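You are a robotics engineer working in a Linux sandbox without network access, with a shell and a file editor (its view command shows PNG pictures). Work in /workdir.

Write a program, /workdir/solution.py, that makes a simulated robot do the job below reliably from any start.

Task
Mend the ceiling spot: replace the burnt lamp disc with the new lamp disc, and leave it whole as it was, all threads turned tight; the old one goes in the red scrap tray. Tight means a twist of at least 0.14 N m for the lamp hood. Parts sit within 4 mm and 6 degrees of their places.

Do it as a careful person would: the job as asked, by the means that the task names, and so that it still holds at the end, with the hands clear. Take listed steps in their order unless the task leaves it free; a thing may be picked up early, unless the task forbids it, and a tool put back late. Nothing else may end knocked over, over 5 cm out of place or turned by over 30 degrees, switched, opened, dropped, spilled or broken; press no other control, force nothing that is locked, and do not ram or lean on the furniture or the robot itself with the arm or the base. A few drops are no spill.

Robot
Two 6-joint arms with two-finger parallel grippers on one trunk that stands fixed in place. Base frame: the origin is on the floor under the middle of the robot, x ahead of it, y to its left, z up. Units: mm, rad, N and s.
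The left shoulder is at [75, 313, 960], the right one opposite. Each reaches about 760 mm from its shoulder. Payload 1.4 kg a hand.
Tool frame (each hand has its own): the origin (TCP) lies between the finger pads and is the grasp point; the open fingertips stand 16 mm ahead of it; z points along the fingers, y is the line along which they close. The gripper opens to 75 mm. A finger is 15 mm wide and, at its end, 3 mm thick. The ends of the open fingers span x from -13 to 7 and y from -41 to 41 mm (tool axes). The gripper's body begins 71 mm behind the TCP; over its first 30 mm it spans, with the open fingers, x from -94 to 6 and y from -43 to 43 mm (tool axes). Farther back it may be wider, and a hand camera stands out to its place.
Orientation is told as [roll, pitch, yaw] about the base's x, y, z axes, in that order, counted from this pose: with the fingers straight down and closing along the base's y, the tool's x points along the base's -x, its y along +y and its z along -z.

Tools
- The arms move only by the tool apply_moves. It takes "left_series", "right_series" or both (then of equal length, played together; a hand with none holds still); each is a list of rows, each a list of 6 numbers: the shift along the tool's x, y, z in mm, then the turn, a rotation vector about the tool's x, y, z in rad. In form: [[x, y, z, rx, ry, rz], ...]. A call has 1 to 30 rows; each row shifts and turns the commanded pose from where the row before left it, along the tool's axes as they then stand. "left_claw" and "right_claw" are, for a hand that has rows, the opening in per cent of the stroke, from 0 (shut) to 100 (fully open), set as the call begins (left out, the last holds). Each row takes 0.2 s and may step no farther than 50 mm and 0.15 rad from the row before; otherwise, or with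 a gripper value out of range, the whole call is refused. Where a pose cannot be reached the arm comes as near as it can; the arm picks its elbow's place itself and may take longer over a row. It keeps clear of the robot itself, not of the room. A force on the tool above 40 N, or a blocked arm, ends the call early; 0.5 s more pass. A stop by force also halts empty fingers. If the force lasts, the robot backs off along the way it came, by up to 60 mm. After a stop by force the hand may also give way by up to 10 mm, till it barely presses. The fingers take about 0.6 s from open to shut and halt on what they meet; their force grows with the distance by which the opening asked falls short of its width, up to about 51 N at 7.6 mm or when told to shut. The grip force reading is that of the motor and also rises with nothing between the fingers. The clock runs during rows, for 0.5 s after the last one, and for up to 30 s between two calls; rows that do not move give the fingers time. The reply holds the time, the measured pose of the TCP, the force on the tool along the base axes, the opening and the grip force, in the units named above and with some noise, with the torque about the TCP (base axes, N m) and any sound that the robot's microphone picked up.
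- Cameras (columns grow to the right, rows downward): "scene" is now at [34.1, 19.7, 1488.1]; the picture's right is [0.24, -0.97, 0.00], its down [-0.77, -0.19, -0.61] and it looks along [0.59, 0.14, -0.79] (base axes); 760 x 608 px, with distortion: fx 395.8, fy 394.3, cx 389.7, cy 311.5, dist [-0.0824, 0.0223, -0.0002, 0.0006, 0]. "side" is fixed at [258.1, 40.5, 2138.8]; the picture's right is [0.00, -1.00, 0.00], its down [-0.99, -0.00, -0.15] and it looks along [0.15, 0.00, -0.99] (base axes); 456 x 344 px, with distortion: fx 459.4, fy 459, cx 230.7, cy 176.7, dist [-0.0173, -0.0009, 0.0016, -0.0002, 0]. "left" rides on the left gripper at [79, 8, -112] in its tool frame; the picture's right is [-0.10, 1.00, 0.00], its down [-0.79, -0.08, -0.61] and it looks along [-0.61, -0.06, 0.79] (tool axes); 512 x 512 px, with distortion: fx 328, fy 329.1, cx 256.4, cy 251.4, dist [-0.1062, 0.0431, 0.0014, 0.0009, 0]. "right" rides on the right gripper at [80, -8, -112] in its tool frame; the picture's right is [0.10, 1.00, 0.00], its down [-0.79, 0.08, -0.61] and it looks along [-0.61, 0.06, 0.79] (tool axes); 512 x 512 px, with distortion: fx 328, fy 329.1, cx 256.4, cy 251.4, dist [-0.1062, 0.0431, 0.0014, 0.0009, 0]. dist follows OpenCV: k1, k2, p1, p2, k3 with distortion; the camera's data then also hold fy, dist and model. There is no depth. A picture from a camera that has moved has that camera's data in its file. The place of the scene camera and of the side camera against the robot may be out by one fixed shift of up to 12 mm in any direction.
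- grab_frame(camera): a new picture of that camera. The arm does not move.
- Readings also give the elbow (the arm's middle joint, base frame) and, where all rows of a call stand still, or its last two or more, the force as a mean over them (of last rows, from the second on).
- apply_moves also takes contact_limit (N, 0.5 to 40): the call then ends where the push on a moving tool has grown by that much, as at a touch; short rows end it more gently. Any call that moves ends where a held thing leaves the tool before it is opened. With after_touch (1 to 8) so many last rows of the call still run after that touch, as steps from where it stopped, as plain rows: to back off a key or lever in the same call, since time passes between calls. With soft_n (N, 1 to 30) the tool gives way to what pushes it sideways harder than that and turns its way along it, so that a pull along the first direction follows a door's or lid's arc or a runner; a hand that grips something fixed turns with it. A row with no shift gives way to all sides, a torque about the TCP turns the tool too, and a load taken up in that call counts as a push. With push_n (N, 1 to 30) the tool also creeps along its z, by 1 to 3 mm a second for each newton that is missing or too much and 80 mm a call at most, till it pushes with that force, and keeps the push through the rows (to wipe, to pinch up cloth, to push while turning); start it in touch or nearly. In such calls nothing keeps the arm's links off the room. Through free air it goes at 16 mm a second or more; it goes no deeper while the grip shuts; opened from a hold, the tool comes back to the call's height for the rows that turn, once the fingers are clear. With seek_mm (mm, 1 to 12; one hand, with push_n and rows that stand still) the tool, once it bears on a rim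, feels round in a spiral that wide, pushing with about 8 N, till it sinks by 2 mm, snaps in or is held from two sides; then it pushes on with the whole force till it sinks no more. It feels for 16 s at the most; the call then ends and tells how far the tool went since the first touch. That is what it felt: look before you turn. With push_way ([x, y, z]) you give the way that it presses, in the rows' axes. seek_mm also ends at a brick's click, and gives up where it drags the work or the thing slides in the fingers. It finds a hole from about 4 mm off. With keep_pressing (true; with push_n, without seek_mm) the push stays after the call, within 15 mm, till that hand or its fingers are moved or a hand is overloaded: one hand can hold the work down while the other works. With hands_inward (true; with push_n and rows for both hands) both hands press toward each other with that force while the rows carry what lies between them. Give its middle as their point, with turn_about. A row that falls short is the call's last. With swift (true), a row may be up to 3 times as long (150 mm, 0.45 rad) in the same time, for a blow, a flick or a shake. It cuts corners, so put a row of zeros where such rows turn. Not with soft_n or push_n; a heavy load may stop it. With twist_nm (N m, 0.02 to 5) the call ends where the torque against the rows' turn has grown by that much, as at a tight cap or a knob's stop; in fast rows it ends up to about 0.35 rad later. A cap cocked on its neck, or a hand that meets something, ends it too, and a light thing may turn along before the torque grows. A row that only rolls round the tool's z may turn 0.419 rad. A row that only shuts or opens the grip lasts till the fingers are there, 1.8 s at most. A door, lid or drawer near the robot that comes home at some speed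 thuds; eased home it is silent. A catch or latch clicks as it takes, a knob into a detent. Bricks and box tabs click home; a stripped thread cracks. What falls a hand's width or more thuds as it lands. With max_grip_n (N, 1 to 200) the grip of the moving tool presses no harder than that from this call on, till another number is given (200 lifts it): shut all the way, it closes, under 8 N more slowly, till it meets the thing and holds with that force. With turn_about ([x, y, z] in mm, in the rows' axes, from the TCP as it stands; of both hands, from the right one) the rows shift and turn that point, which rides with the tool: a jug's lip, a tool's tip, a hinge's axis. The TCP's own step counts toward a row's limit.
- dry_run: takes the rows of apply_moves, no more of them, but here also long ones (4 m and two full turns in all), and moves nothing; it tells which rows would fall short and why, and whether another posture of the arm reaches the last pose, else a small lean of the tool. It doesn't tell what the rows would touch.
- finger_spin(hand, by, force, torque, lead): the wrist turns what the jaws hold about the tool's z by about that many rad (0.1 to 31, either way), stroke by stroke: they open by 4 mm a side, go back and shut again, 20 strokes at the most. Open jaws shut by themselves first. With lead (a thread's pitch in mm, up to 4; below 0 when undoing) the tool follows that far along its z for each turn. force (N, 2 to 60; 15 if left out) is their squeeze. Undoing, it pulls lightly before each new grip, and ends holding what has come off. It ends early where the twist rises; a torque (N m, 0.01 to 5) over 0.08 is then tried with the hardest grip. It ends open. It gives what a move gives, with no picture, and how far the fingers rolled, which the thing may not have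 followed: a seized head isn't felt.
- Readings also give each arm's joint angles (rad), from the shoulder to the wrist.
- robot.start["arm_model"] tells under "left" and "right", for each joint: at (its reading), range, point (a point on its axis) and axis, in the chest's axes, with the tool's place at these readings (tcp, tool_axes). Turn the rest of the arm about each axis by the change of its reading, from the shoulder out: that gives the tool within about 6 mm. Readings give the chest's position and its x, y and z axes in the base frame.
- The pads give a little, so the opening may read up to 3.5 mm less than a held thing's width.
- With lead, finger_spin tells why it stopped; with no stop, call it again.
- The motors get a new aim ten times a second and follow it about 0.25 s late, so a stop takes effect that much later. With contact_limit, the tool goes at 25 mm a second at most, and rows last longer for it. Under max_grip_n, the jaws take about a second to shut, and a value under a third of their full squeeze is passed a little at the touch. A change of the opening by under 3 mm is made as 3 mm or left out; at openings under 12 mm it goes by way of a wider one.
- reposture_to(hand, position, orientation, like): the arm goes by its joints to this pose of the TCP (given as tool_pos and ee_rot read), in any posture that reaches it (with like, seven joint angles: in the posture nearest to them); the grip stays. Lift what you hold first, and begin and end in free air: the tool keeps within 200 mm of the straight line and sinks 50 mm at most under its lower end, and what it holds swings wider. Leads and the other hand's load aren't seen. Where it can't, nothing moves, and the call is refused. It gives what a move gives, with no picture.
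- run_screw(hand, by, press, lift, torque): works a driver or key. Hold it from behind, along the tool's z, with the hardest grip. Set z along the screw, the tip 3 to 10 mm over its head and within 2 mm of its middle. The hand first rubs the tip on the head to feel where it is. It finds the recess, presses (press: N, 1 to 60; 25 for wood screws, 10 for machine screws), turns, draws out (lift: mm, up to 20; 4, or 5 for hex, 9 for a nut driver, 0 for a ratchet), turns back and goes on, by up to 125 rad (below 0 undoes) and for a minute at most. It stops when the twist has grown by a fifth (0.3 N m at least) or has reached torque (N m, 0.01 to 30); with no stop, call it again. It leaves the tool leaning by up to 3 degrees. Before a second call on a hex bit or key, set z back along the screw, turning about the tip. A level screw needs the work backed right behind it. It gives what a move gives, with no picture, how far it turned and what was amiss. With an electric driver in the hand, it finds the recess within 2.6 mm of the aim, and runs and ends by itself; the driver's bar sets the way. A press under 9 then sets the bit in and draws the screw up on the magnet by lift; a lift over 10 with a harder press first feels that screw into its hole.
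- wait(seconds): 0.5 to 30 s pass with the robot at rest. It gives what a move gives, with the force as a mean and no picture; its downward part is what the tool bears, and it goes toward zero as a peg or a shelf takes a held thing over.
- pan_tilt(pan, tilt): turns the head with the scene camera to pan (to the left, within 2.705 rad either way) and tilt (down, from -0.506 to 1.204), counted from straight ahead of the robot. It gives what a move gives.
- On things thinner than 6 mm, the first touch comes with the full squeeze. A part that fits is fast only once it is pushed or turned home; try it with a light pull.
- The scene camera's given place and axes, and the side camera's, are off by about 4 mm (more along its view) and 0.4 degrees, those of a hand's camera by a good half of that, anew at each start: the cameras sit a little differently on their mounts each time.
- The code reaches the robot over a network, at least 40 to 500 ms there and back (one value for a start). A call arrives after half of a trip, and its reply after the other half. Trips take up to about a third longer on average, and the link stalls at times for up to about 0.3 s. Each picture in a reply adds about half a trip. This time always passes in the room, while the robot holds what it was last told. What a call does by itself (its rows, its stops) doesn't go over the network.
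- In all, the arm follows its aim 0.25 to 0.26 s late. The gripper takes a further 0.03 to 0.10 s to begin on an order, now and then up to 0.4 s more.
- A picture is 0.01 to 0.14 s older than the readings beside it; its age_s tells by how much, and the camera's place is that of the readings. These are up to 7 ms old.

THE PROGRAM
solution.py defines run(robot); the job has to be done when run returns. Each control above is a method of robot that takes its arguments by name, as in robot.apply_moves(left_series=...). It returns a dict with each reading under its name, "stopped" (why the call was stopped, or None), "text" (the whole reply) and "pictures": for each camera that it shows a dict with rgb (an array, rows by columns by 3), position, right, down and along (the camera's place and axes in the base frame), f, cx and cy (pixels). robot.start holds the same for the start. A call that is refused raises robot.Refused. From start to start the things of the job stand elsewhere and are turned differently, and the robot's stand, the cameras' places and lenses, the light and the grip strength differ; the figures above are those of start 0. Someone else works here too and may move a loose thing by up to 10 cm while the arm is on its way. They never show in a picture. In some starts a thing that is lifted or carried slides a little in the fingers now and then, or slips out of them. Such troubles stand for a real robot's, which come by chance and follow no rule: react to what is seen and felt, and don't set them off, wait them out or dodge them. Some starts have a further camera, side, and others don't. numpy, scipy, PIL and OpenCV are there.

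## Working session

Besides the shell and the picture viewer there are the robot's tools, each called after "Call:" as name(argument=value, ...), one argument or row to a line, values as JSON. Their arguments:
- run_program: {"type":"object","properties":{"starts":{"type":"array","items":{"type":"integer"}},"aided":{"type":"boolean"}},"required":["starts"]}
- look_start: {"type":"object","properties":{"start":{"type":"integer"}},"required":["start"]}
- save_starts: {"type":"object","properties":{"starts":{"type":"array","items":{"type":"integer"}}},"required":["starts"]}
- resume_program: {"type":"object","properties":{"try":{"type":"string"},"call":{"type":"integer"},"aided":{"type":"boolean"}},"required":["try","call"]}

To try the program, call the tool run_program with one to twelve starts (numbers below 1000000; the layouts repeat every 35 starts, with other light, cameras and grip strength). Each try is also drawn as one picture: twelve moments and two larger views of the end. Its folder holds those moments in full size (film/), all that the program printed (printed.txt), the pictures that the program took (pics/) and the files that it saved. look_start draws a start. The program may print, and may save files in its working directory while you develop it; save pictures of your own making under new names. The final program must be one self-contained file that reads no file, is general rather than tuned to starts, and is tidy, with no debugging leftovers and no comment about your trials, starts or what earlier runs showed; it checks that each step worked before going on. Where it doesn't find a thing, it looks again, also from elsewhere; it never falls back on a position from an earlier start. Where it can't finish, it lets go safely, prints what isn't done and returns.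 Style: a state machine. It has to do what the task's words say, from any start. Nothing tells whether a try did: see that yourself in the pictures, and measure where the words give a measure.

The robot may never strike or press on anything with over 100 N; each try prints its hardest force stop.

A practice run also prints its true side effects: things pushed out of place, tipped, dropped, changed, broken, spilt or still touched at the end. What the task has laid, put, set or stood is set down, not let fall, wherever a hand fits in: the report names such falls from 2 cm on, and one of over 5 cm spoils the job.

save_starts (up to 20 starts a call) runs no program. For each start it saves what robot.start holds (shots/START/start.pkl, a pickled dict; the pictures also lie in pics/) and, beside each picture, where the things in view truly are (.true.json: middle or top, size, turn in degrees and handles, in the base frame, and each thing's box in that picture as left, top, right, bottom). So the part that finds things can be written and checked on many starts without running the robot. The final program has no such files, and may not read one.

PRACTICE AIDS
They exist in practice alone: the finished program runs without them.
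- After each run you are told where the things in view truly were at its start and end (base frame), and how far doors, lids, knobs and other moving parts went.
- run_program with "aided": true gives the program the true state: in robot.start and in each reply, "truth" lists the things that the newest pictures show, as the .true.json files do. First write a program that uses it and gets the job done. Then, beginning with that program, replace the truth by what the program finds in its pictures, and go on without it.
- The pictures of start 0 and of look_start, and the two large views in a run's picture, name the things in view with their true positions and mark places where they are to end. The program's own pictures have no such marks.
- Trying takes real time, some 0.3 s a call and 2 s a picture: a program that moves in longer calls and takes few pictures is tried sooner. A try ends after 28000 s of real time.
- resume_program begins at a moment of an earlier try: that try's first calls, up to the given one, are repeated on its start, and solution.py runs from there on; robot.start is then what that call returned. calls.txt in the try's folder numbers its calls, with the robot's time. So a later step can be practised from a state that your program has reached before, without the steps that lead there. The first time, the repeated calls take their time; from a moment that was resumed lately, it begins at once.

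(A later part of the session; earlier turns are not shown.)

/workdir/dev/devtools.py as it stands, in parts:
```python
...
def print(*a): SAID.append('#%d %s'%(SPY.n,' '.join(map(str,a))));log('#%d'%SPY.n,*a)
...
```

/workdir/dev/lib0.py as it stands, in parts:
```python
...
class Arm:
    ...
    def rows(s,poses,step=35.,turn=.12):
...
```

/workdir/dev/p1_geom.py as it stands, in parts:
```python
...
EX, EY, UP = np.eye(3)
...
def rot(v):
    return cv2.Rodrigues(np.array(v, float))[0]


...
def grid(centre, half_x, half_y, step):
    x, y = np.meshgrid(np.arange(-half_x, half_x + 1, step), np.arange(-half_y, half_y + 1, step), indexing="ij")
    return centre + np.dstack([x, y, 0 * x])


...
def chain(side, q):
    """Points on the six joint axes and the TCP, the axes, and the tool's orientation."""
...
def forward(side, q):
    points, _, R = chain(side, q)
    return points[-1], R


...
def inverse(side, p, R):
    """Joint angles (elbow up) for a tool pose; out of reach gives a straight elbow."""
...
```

```bash
cd /workdir/dev; cat p6_job.py; cat devtools.py; cat build.sh off.sh
```

```text
# ---------------------------------------------------------------- the job

PARK_YAW = {"left": 0.45, "right": 0.0}
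HEAD_POSES = ((0.15, 1.0), (0.7, 0.9), (-0.45, 0.9))
TOUR = ((0, 0.3), (0, 0.05), (-0.9, 0.1), (-0.8, 0.5), (-0.4, 0.7), (0, 0.55), (0.4, 0.7), (0.8, 0.5), (0.9, 0.1))
GOOD_FIT = 0.45
MOST_TROUBLES = 14


class Job:
    """The state machine. Each state is a method that returns the next state."""

    def __init__(self, robot):
        self.robot = robot
        self.arms = [Arm(robot, side) for side in SHOULDER]
        self.burnt = Part("burnt disc", DISC, 46.6, 18, 3, 52, [58])
        self.new = Part("new disc", DISC, 46.6, 18, 3, 52, [58])
        self.optics = Part("reflector with lens and louvre", OPTICS, 46.6, 45, 5, 64, [70])
        self.hood = Part("hood", HOOD, 58, 73, 40, HOOD_TIGHT, [109, 52])
        self.mounted = [self.burnt, self.optics, self.hood]
        self.wanted = [self.new, self.optics, self.hood]
        self.thread, self.tight, self.scrapped, self.crooked = 2 * np.pi * THREAD_TURNS, False, False, False
        self.table, self.scene_shift, self.seen_close = TABLE_GUESS, np.zeros(3), False
        self.spot = self.tray = self.overview = self.planner = None
        self.missing, self.troubles = set(), 0

    def run(self):
        state = self.survey
        while state:
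            try:
                state = state()
            except (Trouble, self.robot.Refused) as trouble:
                print("Trouble in %s: %s" % (state.__name__, trouble))
                self.troubles += 1
                state = self.recover if self.troubles < MOST_TROUBLES else self.give_up

    # ------------------------------------------------------------ states

    def survey(self):
        self.park()
        self.overview = None
        self.missing = {"spot", "tray", *self.loose_parts()}
        for pan, tilt in HEAD_POSES:
            self.robot.pan_tilt(pan=pan, tilt=tilt)
            view = View(self.robot.grab_frame(camera="scene")["pictures"]["scene"])
            view.eye += self.scene_shift
            view.blockers.append(PLATE)
            if "spot" in self.missing and self.find_spot(view):
                self.overview = view
            if self.overview:
                self.find_things(view, np.array([430, 60, self.table]), 430)
            if not self.missing:
                break
        if not self.overview:
            raise Trouble("the spot is not in sight")
        self.map_room()
        return self.search if self.missing else self.decide

    def search(self):
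        """Looks with the hands' cameras for what the head could not see."""
        places = [thing.body.foot for thing in self.missing if isinstance(thing, Part) and thing.body]
        places += [self.spot.foot] + list(grid(np.array([400, 60, self.table]), 150, 200, 150).reshape(-1, 3))
        for place in places:
            arm = min(self.arms, key=lambda a: span(place, SHOULDER[a.side]) - 100 * a.calibrated)
            poses = (self.planner.vantage(arm, place, turn, lean, (300, 360))
                     for lean in (0.1, 0.35, -0.2, 0.6) for turn in (0, 0.7, -0.7))
            pose = next((pose for pose in poses if pose), None)
            if pose:
                self.park(but=arm)
                self.travel(arm, pose)
                view = arm.look()
                view.blockers += [PLATE, self.spot]
                self.find_things(view, place, 190)
                self.map_room()
            if not self.missing:
                self.park()
                return self.decide
        raise Trouble("not found: " + ", ".join(getattr(thing, "name", thing) for thing in self.missing))

    def decide(self):
        if not any(arm.calibrated for arm in self.arms):
            return self.learn_arm
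        if self.crooked or self.mounted != self.wanted[:len(self.mounted)]:
            return self.unscrew if self.thread > 0 else self.take_off
        if not self.scrapped:
            return self.scrap
        if self.mounted != self.wanted:
            return self.put_on
        return self.finish if self.tight else self.tighten

    def learn_arm(self):
        arm = self.planner.sweep(self.hood, self.site_of(self.hood)).arm
        self.calibrate(arm, self.spot, 12, 4)
        self.table = arm.cal.x[20]
        self.place_spot(arm.cal.x[18:], close=True)
        return self.survey

    def unscrew(self):
        sweep = self.reach_hood()
        arm, press = sweep.arm, 22
        while self.thread > 0:
            self.grip_hood(sweep, sweep.low)
            if press > 10:
                self.turn_hood(sweep, sweep.low + 0.3, self.lean_on(arm, press))
                press = 10
            self.turn_hood(sweep, sweep.high, press)
            self.release_hood(sweep)
            self.thread -= (sweep.high - sweep.low) * 0.92
            self.hood.seat = self.hood_height()
        self.thread, self.tight = 0, False
        self.withdraw(sweep)
        return self.survey

    def take_off(self):
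        part = self.mounted[-1]
        self.carry(part, self.tray_site() if part is self.burnt else None)
        return self.survey

    def scrap(self):
        self.carry(self.burnt, self.tray_site())
        return self.survey

    def put_on(self):
        part = self.wanted[len(self.mounted)]
        self.carry(part, self.base_site(part))
        return self.survey

    def tighten(self):
        sweep = self.reach_hood()
        arm = sweep.arm
        while not self.tight and self.thread < 2 * np.pi * (THREAD_TURNS + 1):
            self.grip_hood(sweep, sweep.high)
            yaw = sweep.high
            while yaw > sweep.low and not self.tight:
                free_run = 2 * np.pi * (THREAD_TURNS - 0.2) - self.thread
                turn = min(max(free_run, 0.1), yaw - sweep.low + 1e-9)
                self.turn_hood(sweep, yaw - turn, 10 if free_run > 0.1 else 26)
                yaw, self.thread = yaw - turn, self.thread + turn
                self.hood.seat = self.hood_height()
                if free_run < 0.1:
                    arm.look()
                self.tight = self.thread > 2 * np.pi * (THREAD_TURNS + 0.1)
            self.release_hood(sweep)
        self.withdraw(sweep)
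        offset, height, tilt = self.measure_top(arm.look())
        if not self.tight or height > HOOD_TIGHT + 2 or tilt > 0.07:
            self.tight, self.crooked = False, True
            raise Trouble("the hood has not screwed down")
        return self.survey

    def finish(self):
        print("Done: the new disc is in, the hood is tight and the burnt disc lies in the tray.")
        return None

    def recover(self):
        for arm in self.arms:
            if arm.hold:
                return self.give_up
            if arm.pose()[0][2] < self.table + 200:
                arm.claw(OPEN)
                arm.rise(50)
        return self.survey

    def give_up(self):
        print("Not done.")
        return None

    # ------------------------------------------------------------ what is where

    def loose_parts(self):
        return [part for part in (self.new, self.burnt, self.optics, self.hood)
                if part not in self.mounted and not (part is self.burnt and self.scrapped)]

    def stack(self, parts):
        """The shape of the base with these parts on it."""
        if self.hood in parts:
            return FLANGE + HOOD.raised(self.hood.seat)
        return sum((part.shape.raised(part.seat) for part in parts), FLANGE + NECK) if parts else FLANGE + NECK + PIN

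    def hood_height(self):
        return float(np.interp(self.thread, (0, 2 * np.pi * THREAD_TURNS), (HOOD_LOOSE, HOOD_TIGHT)))

    def place_spot(self, foot, close=False):
        self.spot = Body(self.stack(self.mounted), at_height(foot, self.table))
        self.seen_close = close

    def find_spot(self, view):
        """Finds the spot with the scene camera, and shifts that camera to agree with the hand's."""
        shape = self.stack(self.mounted)
        body = self.spot and view.find(Body(shape, self.spot.foot), 22, (15, 3, 0.01))
        if body and body.quality > 0.55 and self.seen_close:
            view.eye += self.spot.foot - body.foot
            self.scene_shift += self.spot.foot - body.foot
            body = self.spot
        elif not body or body.quality <= 0.55:
            body = view.search(shape, np.array([430, 60, self.table]), 430, lambda v, b: is_white(v, b, 38, 7.6))
            if not body or body.quality < 0.5:
                return False
        self.place_spot(body.foot)
        self.missing.discard("spot")
        return True

    def find_things(self, view, centre, reach):
        """Finds the missing parts and the tray in a picture: where they were, or else anywhere near centre."""
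        view.blockers += [self.spot] + [part.body for part in self.loose_parts() if part not in self.missing]
        parts = sorted((part for part in self.loose_parts() if part in self.missing), key=lambda p: -p.height)
        for anywhere, part in itertools.product((False, True), parts):
            body = None
            if part in self.missing and anywhere:
                body = view.search(part.shape, centre, reach, lambda v, b: self.looks_like(part, v, b))
            elif part in self.missing and part.body:
                body = view.find(Body(part.shape, part.body.foot), 10, (8, 3, 0.01))
            if body and body.quality > GOOD_FIT and self.looks_like(part, view, body):
                part.body = Body(part.shape, at_height(body.foot, self.table))
                view.blockers.append(part.body)
                self.missing.discard(part)
        if "tray" in self.missing:
            tray = Tray(view, centre, reach - 70)
            if tray.body.quality > 0.6:
                self.tray = tray
                self.missing.discard("tray")

    def looks_like(self, part, view, body):
        if part is self.new:
            return is_white(view, body, 19, 12)
        return view.shows(body.point(part.height)[None])[0]

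    def map_room(self):
        bodies = [self.spot] + [part.body for part in self.loose_parts() if part not in self.missing]
        bodies += [] if "tray" in self.missing else [self.tray.body]
        self.planner = Planner(Room(self.overview, self.spot.foot, bodies), self.arms, bodies)

    def base_site(self, part):
        rise = max(part.height - part.grip + HOVER, part.entries[0] + 10 - part.seat)
        return Site("base", self.spot.point(part.seat), rise, self.planner.bodies[0])

    def tray_site(self):
        return Site("tray", self.tray.body.point(TRAY_FLOOR), 45, self.tray.body, self.tray.yaw)

    def site_of(self, part):
        if part in self.mounted:
            return self.base_site(part)
        return Site("table", part.body.foot, part.height - part.grip + HOVER, part.body)

    # ------------------------------------------------------------ looking closely

    def calibrate(self, arm, target, across, height):
        """Learns where the hand truly is by looking at a standing body from several sides."""
        arm.cal, sightings = Calibration(arm.side), 0
        arm.cal.set_target(target.foot, across, height)
        for turn, lean in TOUR:
            pose = self.planner.vantage(arm, target.point(target.shape.solids[-1][2] / 2), turn, lean)
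            if pose:
                self.travel(arm, pose)
                view = arm.look()
                view.blockers += self.planner.others(target) + [PLATE]
                body = view.find(Body(target.shape, arm.cal.x[18:]), 20 if sightings else 45, (20, 20, 0.08))
                sightings += body.quality > 0.5 and arm.cal.observe(arm.joints(), view.eye, body)
        if sightings < 3:
            raise Trouble("the %s hand's camera has lost sight of its target" % arm.side)
        arm.calibrated = True

    def see_base(self, view, parts, reach):
        body = view.find(Body(self.stack(parts), self.spot.foot), reach, (reach, 3, 0.006))
        if body.quality < GOOD_FIT:
            raise Trouble("the spot is not where it was")
        self.place_spot(body.foot, close=True)
        return body

    def see_part(self, arm, part, reach):
        """Where a standing or mounted part is, by the hand's camera."""
        view = arm.look()
        if part in self.mounted:
            base = self.see_base(view, self.mounted, reach)
            return Body(part.shape, base.point(part.seat), base.axis)
        body = view.find(part.body, reach, (reach, 3, 0.006))
        if body.quality < GOOD_FIT:
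            raise Trouble("the %s is not where it was" % part.name)
        part.body = Body(part.shape, at_height(body.foot, self.table))
        return body

    def see_hold(self, arm):
        """Checks how the part sits in the fingers; gives the picture, with the part as a blocker."""
        view, part = arm.look(), arm.hold.part
        before = arm.held()
        body = view.find(before, 10, (5, 5, 0.06))
        if abs(arm.gap - part.width) > 3.5 or body.quality < GOOD_FIT:
            raise Trouble("the %s is not in the fingers as it should be" % part.name)
        still = view.refine(before, before, (0.3, 0.6, 0.005), (2, 1.5, 1.5))
        if still.quality > body.quality - 0.06:
            body = still
        arm.hold = Hold(part, body, *arm.pose())
        view.blockers.append(body)
        return view

    def measure_top(self, view):
        """The top part's offset from the base's axis, its height over the base's foot, and its tilt."""
        part = self.mounted[-1]
        top = view.find(Body(part.shape, self.spot.point(part.seat)), 8, (5, 5, 0.08))
        if top.quality < GOOD_FIT:
            raise Trouble("the %s is not seen on the base" % part.name)
        view.blockers.append(top)
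        base = self.see_base(view, self.mounted[:-1], 6)
        height = (top.foot - base.foot) @ base.axis
        return span(top.foot, base.point(height)), height, np.linalg.norm(np.cross(top.axis, base.axis))

    # ------------------------------------------------------------ moving and carrying

    def travel(self, arm, pose):
        arm.move(*self.planner.path(arm, *pose))

    def park(self, but=None):
        for arm in self.arms:
            yaw = PARK_YAW[arm.side]
            pose = SHOULDER[arm.side] + 210 * heading(yaw) + 45 * UP, attitude(yaw, 0.1)
            if arm is not but and np.linalg.norm(arm.pose()[0] - pose[0]) > 25:
                arm.move(*(self.planner.path(arm, *pose) if self.planner else [pose]), step=42, turn=0.13)

    def approach(self, arm, part, yaw, lean):
        """Brings the open fingers down round a part."""
        if not arm.calibrated:
            target = self.planner.bodies[0] if part in self.mounted else part.body
            self.calibrate(arm, target, 8, 3)
            arm.shift = target.foot - arm.cal.x[18:]
        if arm.gap < OPEN - 3:
            arm.claw(OPEN)
        self.travel(arm, grip_pose(self.site_of(part).foot + (part.height + HOVER) * UP, yaw, lean))
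        body = self.see_part(arm, part, 22)
        arm.move(grip_pose(body.point(part.height + 6), yaw, lean), grip_pose(body.point(part.grip + 1), yaw, lean), step=9)
        for _ in range(4):
            p, R = grip_pose(self.see_part(arm, part, 6).point(part.grip), yaw, lean)
            excess = arm.pose()[0][2] - p[2]
            if -1.2 < excess < 2.2:
                break
            if excess < 0:
                arm.rise(9)
            arm.move((p + 0.5 * UP, R), step=4)
        arm.steer(np.zeros(3), p, 1.0)

    def carry(self, part, goal):
        start = self.site_of(part)
        plan = self.planner.carry(part, start, goal)
        self.pick(plan.arm, part, start, plan.yaw_from, plan.lean)
        deliver = {"table": self.set_down, "tray": self.lay_in_tray, "base": self.mount}[plan.goal.kind]
        deliver(plan.arm, plan.goal, attitude(plan.yaw_to, plan.lean))

    def pick(self, arm, part, site, yaw, lean):
        self.approach(arm, part, yaw, lean)
        arm.claw(0)
        if abs(arm.gap - part.width + 0.7) > 2.2:
            raise Trouble("the fingers have not closed on the %s" % part.name)
        arm.hold = Hold(part, self.see_part(arm, part, 5), *arm.pose())
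        p, R = arm.pose()
        if part in self.mounted:
            arm.move((p + 10 * UP, R), step=4)
            view = self.see_hold(arm)
            base = view.find(Body(self.stack(self.mounted[:-1]), self.spot.point(4)), 8, (5, 8, 0.03))
            if base.foot[2] > self.table + 4:
                raise Trouble("the base comes up with the %s" % part.name)
            arm.move((p + (part.entries[0] + 10 - part.seat) * UP, R), step=9)
            self.mounted.pop()
            self.crooked = False
            self.place_spot(self.spot.foot, self.seen_close)
            self.planner.bodies[0] = self.spot
        else:
            arm.move((p + 25 * UP, R), step=8)
            self.planner.bodies.remove(site.own)
        part.body = None

    def touch_down(self, arm, foot, R):
        """Lowers the held part till it stands at foot."""
        arm.move(arm.hold.pose(foot + 8 * UP, R), step=9)
        for depth in (2.5, 6, 10):
            arm.move(arm.hold.pose(foot - depth * UP, R), step=3, free=False)
            height = arm.held().foot[2] - foot[2]
            if height > 5:
                raise Trouble("something is in the way of the %s" % arm.hold.part.name)
            if height > 1.2 - depth:
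                break

    def let_go(self, arm, opening, rise):
        arm.hold = None
        arm.claw(opening)
        arm.rise(rise)

    def set_down(self, arm, site, R):
        part = arm.hold.part
        self.travel(arm, arm.hold.pose(site.foot + 25 * UP, R))
        self.see_hold(arm)
        self.touch_down(arm, site.foot, R)
        part.body = Body(part.shape, at_height(arm.held().foot, self.table))
        self.planner.bodies.append(part.body)
        self.let_go(arm, OPEN, site.rise)

    def lay_in_tray(self, arm, site, R):
        self.travel(arm, arm.hold.pose(site.foot + site.rise * UP, R))
        tray = Tray(self.see_hold(arm), self.tray.body.foot, 30)
        if tray.body.quality < 0.3 or span(tray.body.foot, site.foot) > 18:
            raise Trouble("the tray is not where it was")
        self.touch_down(arm, (site.foot + tray.body.point(TRAY_FLOOR)) / 2, R)
        self.burnt.body = Body(DISC, arm.held().foot)
        self.let_go(arm, self.burnt.width + 9, site.rise)
        body = arm.look().find(self.burnt.body, 8, (5, 3, 0.05))
        self.scrapped = body.quality > GOOD_FIT and Tray.inset(body.foot - tray.body.foot, tray.yaw) > 22

    def mount(self, arm, site, R):
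        """Lines the held part up with the base by sight, and lowers it on; lifts and tries again if it lands high."""
        part = arm.hold.part
        self.travel(arm, arm.hold.pose(self.spot.point(part.entries[0] + 16), R))
        self.see_base(self.see_hold(arm), self.mounted, 22)
        for attempt in range(6):
            aside = min(attempt // 2, 1) * 1.2 * heading(np.pi / 2 * attempt)
            if all(self.enter(arm, R, entry, depth, aside) for entry, depth in
                   zip(part.entries, [entry + 10 for entry in part.entries[1:]] + [part.seat])):
                break
            arm.rise(max(part.entries[0] + 12 - (arm.held().foot[2] - self.table), 6), step=7)
        else:
            raise Trouble("the %s does not go on" % part.name)
        self.mounted.append(part)
        self.let_go(arm, OPEN, part.height - part.grip + HOVER)
        offset, height, tilt = self.measure_top(arm.look())
        self.planner.bodies[0] = self.spot
        if offset > 3 or abs(height - part.seat) > 2.5 or tilt > 0.08:
            self.crooked = True
            raise Trouble("the %s sits crooked" % part.name)

    def enter(self, arm, R, entry, depth, aside):
        """Slips the held part over an edge at height entry and on down to depth. Tells whether it got there."""
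        arm.move(arm.hold.pose(self.spot.point(entry + 3.5), R), step=4)
        for _ in range(3):
            base = self.see_base(self.see_hold(arm), self.mounted, 6)
            if span(arm.held().foot, base.point(entry) + aside) < 0.7:
                break
            arm.steer(arm.hold.foot, base.point(entry) + aside, 0.5)
        (p, R), height = arm.pose(), arm.held().foot[2] - base.foot[2]
        last = depth - (1.5 if depth == arm.hold.part.seat else 0)
        for stage in [s for s in (entry - 8, entry - 22) if s > last + 3] + [last]:
            arm.move((p + (stage - height) * UP, R), step=3 if stage > entry - 12 else 6, free=False)
            if arm.held().foot[2] - base.foot[2] > max(stage, depth) + 2.8:
                return False
        return True

    # ------------------------------------------------------------ the hood's thread

    def reach_hood(self):
        sweep = self.planner.sweep(self.hood, self.site_of(self.hood))
        self.approach(sweep.arm, self.hood, sweep.yaw, sweep.lean)
        return sweep

    def arc(self, sweep, yaw):
        """Poses that take the hand round the hood's axis, from where it faces now to yaw."""
        start = facing(sweep.arm.pose()[1])
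        point = self.spot.point(self.hood.seat + self.hood.grip)
        return [grip_pose(point, a, sweep.lean) for a in np.linspace(start, yaw, int(abs(yaw - start) / 0.12) + 2)[1:]]

    def grip_hood(self, sweep, yaw):
        arm = sweep.arm
        arm.follow(self.arc(sweep, yaw))
        self.see_part(arm, self.hood, 7)
        arm.steer(np.zeros(3), self.arc(sweep, yaw)[-1][0], 1.2)
        arm.claw(0)
        if abs(arm.gap - self.hood.width) > 3.5:
            raise Trouble("the fingers have not closed on the hood")

    def lean_on(self, arm, press):
        """Presses the held hood down, so that the table holds the base; gives the force that the arm allows."""
        arm.follow([arm.pose()] * 2, press=14)
        return min(press, 14 + 32 - np.linalg.norm(arm.force))

    def turn_hood(self, sweep, yaw, press, **options):
        """Turns the held hood to yaw while pressing down. Tells whether the twist stopped it."""
        poses = self.arc(sweep, yaw)
        try:
            sweep.arm.follow([sweep.arm.pose()] * 2 + poses, press=press, **options)
        except Trouble as trouble:
            if "twist" not in str(trouble):
                raise
            return True
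        return False

    def release_hood(self, sweep):
        sweep.arm.follow(self.arc(sweep, facing(sweep.arm.pose()[1])), free=False)
        sweep.arm.claw(OPEN)

    def pull_tight(self, sweep):
        """Turns the hood on in small steps under a firm press; tells whether the twist shows it tight."""
        arm, yaw = sweep.arm, min(sweep.yaw + 0.25, sweep.high)
        self.grip_hood(sweep, yaw)
        press, twist = self.lean_on(arm, 24), 0
        for step in range(1, 10):
            self.turn_hood(sweep, yaw - 0.05 * step, press)
            twist = max(twist, arm.torque[2])
            if twist > 0.3:
                break
        self.release_hood(sweep)
        return twist > 0.24

    def withdraw(self, sweep):
        sweep.arm.follow(self.arc(sweep, sweep.yaw))
        sweep.arm.rise(self.hood.height - self.hood.grip + HOVER)


def run(robot):
    Job(robot).run()


# ======== development only
import pickle,time,sys,traceback
np.set_printoptions(precision=2,suppress=True,linewidth=190)
import types
_print=print;_log=open('log.txt','w')
def log(*a): _print(*a,file=_log,flush=True)
SAID=[]
def print(*a): SAID.append('#%d %s'%(SPY.n,' '.join(map(str,a))));log('#%d'%SPY.n,*a)
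class Spy:
    def __init__(s,robot):
        s._r=robot;s.start=robot.start;s.Refused=robot.Refused;s.truth=robot.start.get('truth');s.n=0;s.last=robot.start;s.pics=0;s.seen={}
    def __getattr__(s,name):
        def f(**kw):
            r=getattr(s._r,name)(**kw);s.n+=1;s.pics+=name=='grab_frame'
            if 'truth' in r:
                s.truth=r['truth']
                if name=='grab_frame':s.tell()
            if 'clock' in r:s.last=r
            extra=[l for l in r['text'].split('\n') if not l.startswith(('left_','right_','chest','head','clock','left joints','right joints','taken'))]
            if extra:log('  !',s.n,name,extra)
            return r
        return f
    def tell(s):
        out=[]
        for t in s.truth or []:
            if any(w in t['name'] for w in('lamp','reflector','lens','louvre','tray')):
                v=np.array(t.get('centre',t.get('top'))+[t['yaw'],t.get('tilt',0)]);n=t['name'].replace('spot lamp ','').replace('lamp ','')
                if n not in s.seen or np.abs(v-s.seen[n]).max()>0:out.append('%s %d %d %d y%d t%d'%(n,*v))
                s.seen[n]=v
        if out:log('    T',s.n,' | '.join(out))
def brief(x):
    if isinstance(x,Body):return 'B%s ax%s q%.2f'%(x.foot.round(1),(x.axis[:2]*100).round(1),x.quality)
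    if isinstance(x,Part):return x.name[:9]
    if isinstance(x,Arm):return x.side
    if isinstance(x,Site):return '%s%s'%(x.kind,x.foot.round())
    if isinstance(x,(float,np.floating)):return '%.2f'%x
    if isinstance(x,(tuple,list)):return '('+' '.join(brief(y) for y in x)+')'
    if isinstance(x,np.ndarray):return str(x) if x.ndim==1 else ''
    if isinstance(x,(View,Shape)) or callable(x):return ''
    return str(x)
def trace(cls,name,args=True,after=None,indent='  '):
    f=getattr(cls,name)
    def g(self,*a,**k):
        try:r=f(self,*a,**k)
        except Trouble as e:
            log(indent+name,SPY.n,'TROUBLE',e);raise
        log(indent+name,SPY.n,brief(a) if args else '',k or '','->',brief(r),after(self,*a) if after else '');return r
    g.__name__=name;setattr(cls,name,g)
def state(name):
    f=getattr(Job,name)
    def g(self):
        log('==',name,SPY.n,'t=%.0f'%SPY.last['clock'])
        if name!='survey' and name!='decide':
            rb=self.robot;self.robot=None
            for a in self.arms:a.robot=None
            pl=self.planner;ov=self.overview;self.planner=self.overview=None
            try:pickle.dump(self,open('job%d.pkl'%SPY.n,'wb'))
            except Exception as e:log('no pickle',e)
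            self.robot=rb;self.planner=pl;self.overview=ov
            for a in self.arms:a.robot=rb
        return f(self)
    g.__name__=name;setattr(Job,name,g)
_look=Arm.look
def look(self):
    v=_look(self);b=v.blockers[0];v.name='v%03d'%SPY.n
    pickle.dump(dict(jpg=cv2.imencode('.png',v.rgb)[1],position=v.eye,right=v.axes[0],down=v.axes[1],along=v.axes[2],f=v.focal[0],fy=v.focal[1],cx=v.centre[0],cy=v.centre[1],dist=v.dist,hand=(b.p,b.R,self.gap),truth=SPY.truth),open(v.name+'.pkl','wb'));return v
Arm.look=look
SENDS=[];_send=Arm.send
def send(self,aims,**k):
    a0,m0=self.aim.copy(),self.motors.copy();r=_send(self,aims,**k)
    SENDS.append(dict(n=SPY.n,side=self.side,a0=a0,m0=m0,aims=np.array(aims),m1=self.motors.copy(),load=self.load.copy(),band=self.band.copy(),way=self.way.copy(),stop=r,by=[sys._getframe(i).f_code.co_name for i in (1,2,3,4)],F=self.force,T=self.torque));return r
Arm.send=send
_find=View.find
def find(self,guess,reach,spread):
    b=_find(self,guess,reach,spread)
    if sys._getframe(1).f_code.co_name not in('search','<listcomp>'):log('      find',SPY.n,sys._getframe(1).f_code.co_name,'r%d'%reach,brief(b),'d',(b.foot-guess.foot).round(1))
    return b
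View.find=find
for n in 'survey search learn_arm unscrew take_off scrap put_on tighten finish recover give_up'.split():state(n)
trace(View,'search',indent='      ');trace(Planner,'carry');trace(Planner,'sweep')
trace(Job,'calibrate',after=lambda s,a,*_:'%s %s %s band %s'%((a.cal.x[:12]*1000).round(),a.cal.x[12:15],a.cal.x[18:],(a.band*1000).round()))
trace(Job,'measure_top');trace(Job,'enter',after=lambda s,a,*_:'foot %s F%s'%(a.held().foot-s.spot.foot,a.force))
trace(Job,'touch_down',args=False,after=lambda s,a,f,R:'%s F%s'%(a.held().foot-f,a.force))
trace(Job,'turn_hood',args=False,after=lambda s,w,y,p:'yaw %.2f/%.2f press %.0f F%s T%.2f'%(facing(w.arm.pose()[1]),y,p,w.arm.force,w.arm.torque[2]))
trace(Job,'lean_on',after=lambda s,a,p:a.force)
trace(Job,'see_hold',args=False,indent='    ',after=lambda s,a:'%s %s gap %.1f'%(a.hold.foot,a.hold.axis*100,a.gap))
trace(Arm,'steer',args=False,indent='    ',after=lambda a,pt,g,w:'miss %s'%(a.pose()[0]+a.pose()[1]@pt-g))
trace(Arm,'claw',indent='    ',after=lambda a,o:'gap %.1f'%a.gap)
trace(Tray,'__init__',args=False,indent='      tray',after=lambda t,*a:'%s yaw %.0f'%(brief(t.body),np.degrees(t.yaw)))
_run=run
def run(robot):
    global SPY
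    _m=types.ModuleType(__name__);_m.__dict__.update(globals());sys.modules[__name__]=_m
    SPY=Spy(robot);t=time.process_time()
    try:_run(SPY)
    except Exception:print(traceback.format_exc())
    print('end clock %.0f pics %d cpu %.0f'%(SPY.last['clock'],SPY.pics,time.process_time()-t))
    pickle.dump(SENDS,open('sends.pkl','wb'))
    for l in SAID if len(SAID)<7 else SAID[:3]+['... %d more'%(len(SAID)-6)]+SAID[-3:]:_print(l[-700:] if 'Traceback' in l else l[:130])
#!/bin/bash
# build.sh [final]
cd /workdir/dev; P="p1_geom.py p2_vision.py p2b_hand.py p2c_parts.py p3_arm.py p4_room.py p5_plan.py p6_job.py"
if [ "$1" = final ]; then cat $P > ../solution.py; else cat $P devtools.py $1 > ../solution.py; fi; python3 -m py_compile ../solution.py
#!/bin/bash
cd /workdir/dev; cat p1_geom.py p2_vision.py p2b_hand.py p2c_parts.py p3_arm.py p4_room.py p5_plan.py p6_job.py vt.py $1 > /tmp/off_$$.py; shift; python3 /tmp/off_$$.py "$@"; rm /tmp/off_$$.py
```

```bash
cd /workdir; ls; ls runs | tail -8; ls runs/024_start0 | head -30; grep -v "^      find\|^    T" runs/024_start0/log.txt | cut -c1-190 | head -230
```

```text
__pycache__
dev
kin_probe.py
pics
runs
shots
solution.py
start0
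summ.py
summ.txt
summ2.py
021_start8
022_start1
023_start0
023_start1
023_start2
023_start30
024_start0
024_start30
calls.txt
film
film.png
job106.pkl
job133.pkl
job169.pkl
job206.pkl
job243.pkl
job25.pkl
job282.pkl
job4.pkl
job404.pkl
job86.pkl
log.txt
pics
printed.txt
sends.pkl
solution.py
v006.pkl
v008.pkl
v010.pkl
v012.pkl
v014.pkl
v016.pkl
v018.pkl
v020.pkl
v022.pkl
v027.pkl
v029.pkl
v031.pkl
== survey 0 t=0
      search 4 ( [430.  60. 740.] 430 )  -> B[481.8 116.5 740.6] ax[ 0.1 -0.1] q0.77 
      search 4 ( [430.  60. 740.] 430 )  -> B[328.8  24.4 740. ] ax[0. 0.] q0.61 
      tray__init__ 4   -> None B[ 554.5 -151.5  740. ] ax[0. 0.] q1.00 yaw -45
== learn_arm 4 t=5
  sweep 4 (hood base[482. 116. 780.])  -> (0.50 left 0.26 -0.41 -1.71 0.89) 
  calibrate 22 (left B[481.8 116.5 740. ] ax[0. 0.] q0.00 12 4)  -> None [ -6.   7.  -6.  -5. -74. -27.   0.  -0.  -1.   5.   9.   0.] [-0.71 -1.17 -1.7 ] [483.02 123.35 741.32] band [ 5. 20
== survey 22 t=35
      tray__init__ 25   -> None B[ 555.2 -144.3  741.3] ax[0. 0.] q1.00 yaw -45
== unscrew 25 t=40
  sweep 25 (hood base[483. 123. 782.])  -> (-0.00 left 0.26 -0.40 -1.70 0.90) 
    steer 29   -> None miss [-0.04 -0.61 -0.22]
    steer 31   -> None miss [ 0.2  -0.66  1.02]
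    claw 32 (0)  -> None gap 56.9
  lean_on 33 (left 22)  -> 22 [-3.37  0.5  13.16]
  turn_hood 34   -> False yaw -1.43/-1.40 press 22 F[ 0.7 -0.7 19.8] T-0.23
  turn_hood 35   -> False yaw 0.88/0.90 press 10 F[-0.7  0.8 10.9] T-0.09
    claw 37 (75.00)  -> None gap 74.9
    steer 40   -> None miss [ 0.14  0.76 -0.87]
    claw 41 (0)  -> None gap 57.2
  turn_hood 42   -> False yaw 0.90/0.90 press 10 F[-3.6  2.4 10.1] T-0.02
    claw 44 (75.00)  -> None gap 74.9
    steer 46   -> None miss [-0.05  0.51  0.43]
    claw 47 (0)  -> None gap 56.9
  turn_hood 48   -> False yaw 0.89/0.90 press 10 F[-2.   0.7 10.1] T-0.01
    claw 50 (75.00)  -> None gap 74.9
    steer 53   -> None miss [ 0.39  0.05 -0.7 ]
    claw 54 (0)  -> None gap 56.9
  turn_hood 55   -> False yaw 0.89/0.90 press 10 F[-1.3  0.1 10.6] T-0.07
    claw 57 (75.00)  -> None gap 74.9
    steer 59   -> None miss [-0.25  0.83 -0.27]
    claw 60 (0)  -> None gap 57.2
  turn_hood 61   -> False yaw 0.88/0.90 press 10 F[-0.8  0.  11.4] T-0.09
    claw 63 (75.00)  -> None gap 74.9
    steer 65   -> None miss [ 0.71 -0.37 -0.2 ]
    claw 66 (0)  -> None gap 56.5
  turn_hood 67   -> False yaw 0.89/0.90 press 10 F[-4.   1.8  9.6] T-0.07
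    claw 69 (75.00)  -> None gap 74.5
    steer 71   -> None miss [ 0.01  0.03 -0.68]
    claw 72 (0)  -> None gap 56.9
  turn_hood 73   -> False yaw 0.89/0.90 press 10 F[-0.5 -0.6 10.8] T-0.07
    claw 75 (75.00)  -> None gap 74.9
    steer 77   -> None miss [0.02 0.1  1.09]
    claw 78 (0)  -> None gap 56.9
  turn_hood 79   -> False yaw 0.88/0.90 press 10 F[-1.5  1.  12.3] T-0.12
    claw 81 (75.00)  -> None gap 74.9
== survey 83 t=177
      tray__init__ 86   -> None B[ 555.2 -144.2  741.3] ax[0. 0.] q1.00 yaw -45
== take_off 86 t=182
  carry 86 (hood base[480. 121. 786.] None)  -> (0.33 left 0.26 -0.40 -0.49 table[352. 144. 741.]) 
    steer 92   -> None miss [-0.27  0.33 -0.41]
    claw 93 (0)  -> None gap 57.2
    see_hold 96   ->  [11.75 -0.04 54.  ] [-26.76  -0.79 -96.35] gap 57.2
    see_hold 99   ->  [11.42 -0.09 53.7 ] [-26.72  -0.73 -96.36] gap 57.2
  touch_down 101   -> None [ 1.05 -0.27  0.18] F[-0.2 -0.1  4.1]
    claw 102 (75.00)  -> None gap 74.9
== survey 103 t=208
      tray__init__ 106   -> None B[ 556.  -145.   741.3] ax[0. 0.] q1.00 yaw -45
== take_off 106 t=212
  carry 106 (reflector base[480. 120. 805.] None)  -> (0.31 left 0.26 -0.41 -0.66 table[448.   0. 741.]) 
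    steer 119   -> None miss [-0.45  0.21  0.16]
    claw 120 (0)  -> None gap 46.1
    see_hold 123   ->  [ 4.56  0.07 17.95] [-25.54  -0.91 -96.68] gap 46.1
    see_hold 126   ->  [ 4.37  0.23 17.55] [-25.51  -0.75 -96.69] gap 46.1
  touch_down 128   -> None [ 2.09 -0.96  2.9 ] F[-0.7 -0.3  4.7]
    claw 129 (75.00)  -> None gap 74.9
== survey 130 t=243
      tray__init__ 133   -> None B[ 556.2 -144.7  741.3] ax[0. 0.] q1.00 yaw -45
== take_off 133 t=247
  carry 133 (burnt dis base[481. 120. 793.] tray[ 556. -145.  745.])  -> (0.89 right 0.55 0.78 0.50 tray[ 556. -145.  745.]) 
  calibrate 147 (right B[481.  119.8 741.3] ax[0. 0.] q0.00 8 3)  -> None [ 2.  5. 14. 18. 32. 13.  0.  0.  0.  4.  6.  0.] [-0.42 -2.02 -0.42] [464.97 105.3  737.14] band [ 5. 18. 12. 14. 1
    steer 154   -> None miss [ 0.56  0.17 -0.25]
    claw 155 (0)  -> None gap 45.7
    see_hold 158   ->  [ 4.93 -1.88 18.9 ] [-52.25   0.38 -85.27] gap 45.7
    see_hold 161   ->  [ 1.59 -2.28 22.1 ] [-50.64   0.31 -86.23] gap 45.7
      tray__init__ 161   -> None B[ 548.  -142.2  741.3] ax[0. 0.] q0.85 yaw -48
  touch_down 163   -> None [ 1.1   1.39 -1.02] F[0.4 0.1 0.8]
    claw 164 (55.60)  -> None gap 55.8
== survey 166 t=294
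      tray__init__ 169   -> None B[ 556.1 -144.9  741.3] ax[0. 0.] q1.00 yaw -45
== put_on 169 t=299
  carry 169 (new disc table[330.  31. 741.] base[482. 119. 793.])  -> (0.00 left 0.26 -0.78 -0.41 base[482. 119. 793.]) 
    steer 175   -> None miss [0.59 0.68 0.15]
    claw 176 (0)  -> None gap 45.4
    see_hold 180   ->  [ 1.75 -0.18 19.74] [-25.85  -1.92 -96.58] gap 45.4
    see_hold 182   ->  [ 0.86 -0.37 20.38] [-25.14  -1.71 -96.77] gap 45.4
    steer 186   -> None miss [ 1.38 -0.89 -1.28]
    see_hold 187   ->  [ 0.91 -0.36 20.35] [-24.98  -1.71 -96.82] gap 45.4
    steer 189   -> None miss [ 0.03 -0.01 -1.93]
    see_hold 190   ->  [ 0.81 -0.3  20.12] [-24.95  -1.68 -96.82] gap 45.4
  enter 191 (left  58 52 [0. 0. 0.])  -> False foot [ 1.2  -0.46 56.68] F[-0.1  0.1  1.8]
    see_hold 194   ->  [ 0.74 -0.27 19.91] [-24.87  -1.66 -96.84] gap 45.4
    steer 198   -> None miss [0.73 0.05 5.47]
    see_hold 199   ->  [ 0.86 -0.21 20.1 ] [-24.81  -1.64 -96.86] gap 45.4
  enter 200 (left  58 52 [0. 0. 0.])  -> True foot [ 0.75 -0.4  52.65] F[1.1 0.4 1.5]
    claw 201 (75.00)  -> None gap 74.9
  measure_top 203 ()  -> (0.54 51.96 0.01) 
== survey 203 t=339
      tray__init__ 206   -> None B[ 555.2 -144.1  741.3] ax[0. 0.] q1.00 yaw -45
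== put_on 206 t=343
  carry 206 (reflector table[449.  -3. 741.] base[481. 119. 805.])  -> (0.00 left 0.26 -0.66 -0.41 base[481. 119. 805.]) 
    steer 213   -> None miss [-0.08 -0.19  2.28]
    claw 214 (0)  -> None gap 46.1
    see_hold 218   ->  [ 3.2  -0.28 22.3 ] [-25.37  -0.73 -96.73] gap 46.1
    see_hold 220   ->  [ 3.26 -0.11 22.55] [-25.53  -0.5  -96.68] gap 46.1
    steer 224   -> None miss [-0.09 -0.07  0.71]
    see_hold 225   ->  [ 1.83 -0.11 23.7 ] [-23.94  -0.2  -97.09] gap 46.1
    steer 227   -> None miss [ 0.1  -0.28  0.16]
    see_hold 228   ->  [ 1.08 -0.2  24.06] [-23.74  -0.34 -97.14] gap 46.1
  enter 229 (left  70 64 [0. 0. 0.])  -> False foot [ 1.41 -0.74 69.83] F[0.  1.2 1.7]
    see_hold 232   ->  [ 1.35 -0.24 24.29] [-23.64  -0.4  -97.16] gap 46.1
    steer 235   -> None miss [-0.17 -0.29  4.42]
    see_hold 236   ->  [ 1.49 -0.2  24.05] [-23.6   -0.43 -97.17] gap 46.1
  enter 237 (left  70 64 [0. 0. 0.])  -> True foot [ 0.65 -0.03 64.87] F[ 0.8 -0.4  0.2]
    claw 238 (75.00)  -> None gap 74.9
  measure_top 240 ()  -> (1.03 65.21 0.01) 
== survey 240 t=384
      tray__init__ 243   -> None B[ 554.5 -144.4  741.3] ax[0. 0.] q1.00 yaw -45
== put_on 243 t=388
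  carry 243 (hood table[351. 146. 741.] base[481. 119. 786.])  -> (0.00 left 0.26 -0.49 -0.41 base[481. 119. 786.]) 
    steer 248   -> None miss [-0.03  0.54 -1.26]
    claw 249 (0)  -> None gap 57.2
    see_hold 253   ->  [11.01  0.01 52.22] [-26.73  -0.95 -96.36] gap 57.2
    see_hold 255   ->  [11.2   0.16 52.34] [-26.73  -0.89 -96.36] gap 57.2
    steer 259   -> None miss [-0.19 -0.38  4.07]
    see_hold 260   ->  [11.42  0.14 52.53] [-26.73  -1.03 -96.36] gap 57.2
  enter 263 (left  109 62 [0. 0. 0.])  -> True foot [ 1.77 -1.05 62.74] F[-0.3  0.6  0.4]
    see_hold 265   ->  [11.47  0.2  52.43] [-26.66  -0.97 -96.38] gap 57.2
    steer 269   -> None miss [1.03 1.56 0.32]
    see_hold 270   ->  [11.63  0.27 52.47] [-26.72  -0.93 -96.36] gap 57.2
    steer 274   -> None miss [ 0.03 -0.04 -0.59]
    see_hold 275   ->  [11.62  0.23 52.58] [-26.81  -0.89 -96.33] gap 57.2
  enter 276 (left  52 45.00 [0. 0. 0.])  -> True foot [ 0.74 -0.38 46.81] F[-0.2 -0.6  0.8]
    claw 277 (75.00)  -> None gap 74.9
  measure_top 279 ()  -> (0.20 44.89 0.00) 
== survey 279 t=431
      tray__init__ 282   -> None B[ 554.8 -143.2  741.3] ax[0. 0.] q1.00 yaw -45
== tighten 282 t=436
  sweep 282 (hood base[481. 120. 786.])  -> (-0.00 left 0.26 -0.40 -1.70 0.90) 
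    steer 292   -> None miss [ 0.59  0.2  -5.05]
    steer 296   -> None miss [ 0.28 -0.21  2.31]
    claw 297 (0)  -> None gap 56.9
  turn_hood 298   -> False yaw -1.69/-1.70 press 10 F[-1.7 -0.2 10.8] T0.03
    claw 300 (75.00)  -> None gap 74.9
    steer 304   -> None miss [-0.21 -0.37  0.88]
    claw 305 (0)  -> None gap 57.2
  turn_hood 306   -> False yaw -1.69/-1.70 press 10 F[-1.1  0.  11. ] T0.03
    claw 308 (75.00)  -> None gap 74.9
    steer 313   -> None miss [-0.53  0.23 -0.8 ]
    claw 314 (0)  -> None gap 56.5
  turn_hood 315   -> False yaw -1.70/-1.70 press 10 F[-4.1  1.5  9.3] T0.06
    claw 317 (75.00)  -> None gap 74.9
    steer 321   -> None miss [-0.54 -0.18 -0.37]
    claw 322 (0)  -> None gap 56.9
  turn_hood 323   -> False yaw -1.69/-1.70 press 10 F[-0.9  0.2 10.1] T0.04
    claw 325 (75.00)  -> None gap 74.9
    steer 328   -> None miss [ 0.76 -0.6   0.72]
    claw 329 (0)  -> None gap 57.2
  turn_hood 330   -> False yaw -1.68/-1.70 press 10 F[-1.   0.6 11. ] T0.05
    claw 332 (75.00)  -> None gap 74.9
    steer 338   -> None miss [ 3.3  -1.55 -0.6 ]
    claw 339 (0)  -> None gap 56.5
  turn_hood 340   -> False yaw -1.69/-1.70 press 10 F[-1.1 -0.5 10.3] T0.06
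    claw 342 (75.00)  -> None gap 74.9
    steer 346   -> None miss [-0.06 -0.67  0.22]
    claw 347 (0)  -> None gap 57.2
  turn_hood 348   -> False yaw -1.08/-1.10 press 10 F[-0.8  0.3 10.3] T0.04
  turn_hood 349   -> False yaw -1.18/-1.20 press 26 F[-0.4  1.3 24.7] T0.05
  turn_hood 351   -> False yaw -1.28/-1.30 press 26 F[-0.2  0.6 24.9] T0.04
  turn_hood 353   -> False yaw -1.38/-1.40 press 26 F[ 0.6  0.8 24.8] T0.03
  turn_hood 355   -> False yaw -1.49/-1.50 press 26 F[-1.2  1.6 22.5] T0.08
  turn_hood 357   -> False yaw -1.58/-1.60 press 26 F[-0.4  2.  22.9] T0.05
  turn_hood 359   -> False yaw -1.68/-1.70 press 26 F[-0.1  0.5 20.7] T0.01
  turn_hood 361   -> False yaw -1.70/-1.70 press 26 F[ 0.3  0.7 20.6] T0.03
    claw 364 (75.00)  -> None gap 74.9
    steer 369   -> None miss [-0.45  0.29 -0.43]
    claw 370 (0)  -> None gap 56.9
  turn_hood 371   -> False yaw 0.81/0.80 press 26 F[ 1.4  0.2 21.1] T0.08
  turn_hood 373   -> False yaw 0.70/0.70 press 26 F[ 1.6 -1.2 20.8] T0.06
  turn_hood 375   -> False yaw 0.61/0.60 press 26 F[ 0.6  0.1 19.8] T0.14
  turn_hood 377   -> False yaw 0.51/0.50 press 26 F[ 1.5 -0.8 18.8] T0.16
  turn_hood 379   -> False yaw 0.42/0.40 press 26 F[ 1.4 -1.5 16.5] T0.22
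  turn_hood 381   -> False yaw 0.32/0.30 press 26 F[ 2.3 -2.1 16.8] T0.29
  turn_hood 383   -> False yaw 0.23/0.20 press 26 F[ 2.  -2.9 23.5] T0.27
  turn_hood 385   -> False yaw 0.13/0.10 press 26 F[ 1.9 -2.5 22.8] T0.36
  turn_hood 387   -> False yaw 0.05/-0.00 press 26 F[ 0.5 -1.6 22.3] T0.46
  turn_hood 389   -> False yaw -0.05/-0.10 press 26 F[-1.1 -1.1 21.3] T0.45
  turn_hood 391   -> False yaw -0.16/-0.20 press 26 F[ 0.5  0.  20.8] T0.46
  turn_hood 393   -> False yaw -0.25/-0.30 press 26 F[-0.1 -0.9 21. ] T0.49
  turn_hood 395   -> False yaw -0.35/-0.40 press 26 F[-1.1  2.3 25.7] T0.51
    claw 398 (75.00)  -> None gap 74.9
  measure_top 401 ()  -> (0.97 40.54 0.01) 
== survey 401 t=623
      tray__init__ 404   -> None B[ 554.7 -144.2  741.3] ax[0. 0.] q1.00 yaw -45
== finish 404 t=627
#404 Done: the new disc is in, the hood is tight and the burnt disc lies in the tray.
#404 end clock 627 pics 119 cpu 24
```

View /workdir/start0/pics/000_scene.png

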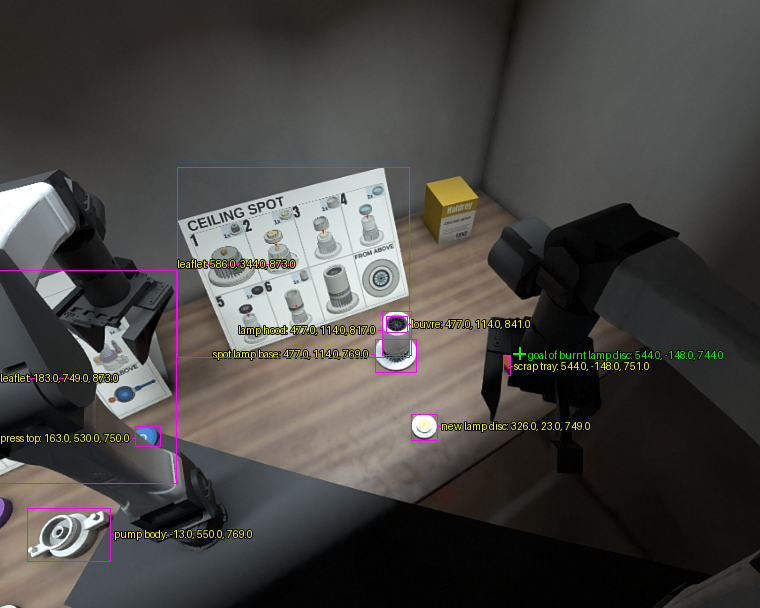

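```bash
cd /workdir/dev; cat > t20.py <<'EOF'
import pickle,sys
from scipy.optimize import least_squares
np.set_printoptions(precision=1,suppress=True,linewidth=200)
def T(side,q):
    p,R=forward(side,q);M=np.eye(4);M[:3,:3]=R;M[:3,3]=p;return M
def grav(side,q):
    pts,ax,R=chain(side,q)
    ms=[((pts[1]+pts[2])/2,1.2,2),((pts[2]+pts[3])/2,1.0,3),(pts[4],0.6,4),(pts[5]+50*R[:,2],1.2,6)]
    t=np.zeros(6)
    for c,m,n in ms:
        t[:n]+=(np.cross(c-pts[:n],-m*0.00981*UP)*ax[:n]).sum(1)
    return t
for run in sys.argv[1:]:
  S=pickle.load(open('../runs/%s/sends.pkl'%run,'rb'))
  for side in('left','right'):
    L=[s for s in S if s['side']==side]
    if len(L)<30:continue
    C=T(side,L[0]['a0']);rows=[]
    for s in L:
        C=C@np.linalg.inv(T(side,s['a0']))@T(side,s['aims'][-1])
        if s['stop']:print('stop');break
        if np.abs(s['load']).max()>0:continue
        path=np.vstack([s['a0'],s['aims']]);way=s['way'];ok=np.zeros(6,bool)
        for i in range(6):
            d=(path[-1,i]-path[:,i])*way[i]
            ok[i]=d.max()>0.07 and abs(s['m1'][i]-s['m0'][i])>0.02 and d.min()>-1e-6 and way[i]!=0
        if 'release_hood' in s['by']:continue
        rows.append((C.copy(),s['m1'],way.copy(),ok,grav(side,s['m1']),s['aims'][-1]-s['m1']-way*s['band']))
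    def res(x,mode,full=False):
        G=np.eye(4);G[:3,:3]=rot(x[3:6]/1000);G[:3,3]=x[:3]+rows[0][0][:3,3]-G[:3,:3]@rows[0][0][:3,3]
        out=[]
        for C,m,w,ok,g,_ in rows:
            M=G@C;lag=1000*(inverse(side,M[:3,3],M[:3,:3])-m)
            e=lag-w*(x[6:12]+(mode>1)*x[18:24]*np.abs(g))+(mode>0)*x[12:18]*g
            out.append(np.where(ok,e,np.nan))
        out=np.array(out)
        return out if full else np.r_[np.nan_to_num(out).ravel(),x*0.02]
    print(run,side,len(rows),'n',np.sum([r[3] for r in rows],0),'now rms',1000*np.sqrt(np.nanmean(np.square([np.where(r[3],r[5],np.nan) for r in rows]),0)))
    for mode in(0,1,2):
        r=least_squares(res,np.zeros(24),args=(mode,),loss='soft_l1',f_scale=4);e=res(r.x,mode,True)
        print('  mode',mode,'G',r.x[:6],'band',r.x[6:12],'sag',r.x[12:18],'k',r.x[18:],'rms',np.sqrt(np.nanmean(e**2,0)))
EOF
./off.sh t20.py 024_start0 024_start30 023_start0 023_start2 023_start1 2>&1 | grep -v Warn
```

```text
024_start0 left 185 n [25 30 37 53 24 23] now rms [8.9 9.7 8.6 8.7 3.1 3.2]
  mode 0 G [ 0.7  1.5 -1.6  1.9  3.4  1. ] band [-0.9 23.9 14.8 16.4  9.8 18.1] sag [0. 0. 0. 0. 0. 0.] k [0. 0. 0. 0. 0. 0.] rms [5.4 6.1 7.5 7.2 2.3 5.2]
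  mode 1 G [ 1.   1.2 -0.2 -2.1 -6.9 -0.9] band [ 0.6 24.1 14.8 16.6 10.  18.1] sag [-0.   0.8  1.  -3.8  2.3  0. ] k [0. 0. 0. 0. 0. 0.] rms [4.7 5.9 7.5 7.  1.7 5.2]
  mode 2 G [ 1.   1.2 -0.1 -2.2 -7.6 -1.2] band [  0.7   8.9 -17.8  15.6  12.   18.2] sag [-0.   0.9  0.8 -3.5 11.3 -0. ] k [ -0.    1.4   5.6   2.6 -22.5   0. ] rms [4.6 5.4 7.3 6.9 1.3 5.3]
stop
024_start30 right 101 n [19 24 29 30 18 19] now rms [ 7.7 13.6 10.3  7.3  3.1  3.8]
  mode 0 G [-1.  -1.8 -0.9 -2.5  0.9  1.3] band [ 1.6 17.5 11.2 12.5 14.  15.8] sag [0. 0. 0. 0. 0. 0.] k [0. 0. 0. 0. 0. 0.] rms [ 4.4 10.  11.5  8.1  2.3  5. ]
  mode 1 G [-1.9 -2.   1.3  0.7 -9.2  2.5] band [ 3.  20.1 10.8 13.2 13.8 16. ] sag [-0.   1.3 -0.5  1.  14.6  0. ] k [0. 0. 0. 0. 0. 0.] rms [ 4.6  7.9 11.5  8.4  2.2  5.9]
  mode 2 G [-1.3 -1.8 -0.9 -1.2  0.   1.5] band [  2.   -4.6 -56.    9.4  11.6  15.8] sag [-0.   0.7 -0.3  3.1 -2.   0. ] k [ 0.   2.3 11.   7.3 17.5  0. ] rms [ 4.4  5.6 11.2  7.8  1.8  5.1]
Traceback (most recent call last):
  File "/tmp/off_3948.py", line 1439, in <module>
    S=pickle.load(open('../runs/%s/sends.pkl'%run,'rb'))
                  ~~~~^^^^^^^^^^^^^^^^^^^^^^^^^^^^^^^^^
FileNotFoundError: [Errno 2] No such file or directory: '../runs/023_start0/sends.pkl'
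```

```bash
cd /workdir/dev; cat > t21.py <<'EOF'
import pickle,sys
import matplotlib;matplotlib.use('Agg');import matplotlib.pyplot as plt
def T(side,q):
    p,R=forward(side,q);M=np.eye(4);M[:3,:3]=R;M[:3,3]=p;return M
fig,ax=plt.subplots(6,2,figsize=(16,15))
for c,(run,side) in enumerate((('024_start0','left'),('024_start30','right'))):
    S=pickle.load(open('../runs/%s/sends.pkl'%run,'rb'));L=[s for s in S if s['side']==side]
    C=T(side,L[0]['a0']);rows=[]
    for s in L:
        C=C@np.linalg.inv(T(side,s['a0']))@T(side,s['aims'][-1])
        if s['stop']:break
        if np.abs(s['load']).max()>0 or 'release_hood' in s['by']:continue
        q=inverse(side,C[:3,3],C[:3,:3]);A=np.vstack([s['a0'],s['aims']])
        d=np.diff(A,axis=0);last=np.array([d[np.flatnonzero(np.abs(d[:,i])>1e-6)[-1],i] if (np.abs(d[:,i])>1e-6).any() else 0 for i in range(6)])
        rows.append((s['m1']-s['m0'],q-s['m1'],last))
    mv,lag,last=[1000*np.array(x) for x in zip(*rows)]
    for i in range(6):
        ax[i,c].scatter(np.arcsinh(mv[:,i]/3),lag[:,i],c=np.minimum(np.abs(last[:,i]),60),cmap='jet',s=14);ax[i,c].grid();ax[i,c].set_ylim(-45,45)
        t=np.array([-1000,-100,-30,-10,-3,0,3,10,30,100,1000]);ax[i,c].set_xticks(np.arcsinh(t/3));ax[i,c].set_xticklabels(t)
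plt.tight_layout();plt.savefig('/tmp/a.png',dpi=70)
EOF
./off.sh t21.py
```

```text
Traceback (most recent call last):
  File "/tmp/off_3970.py", line 1427, in <module>
    import matplotlib;matplotlib.use('Agg');import matplotlib.pyplot as plt
    ^^^^^^^^^^^^^^^^^
ModuleNotFoundError: No module named 'matplotlib'
```

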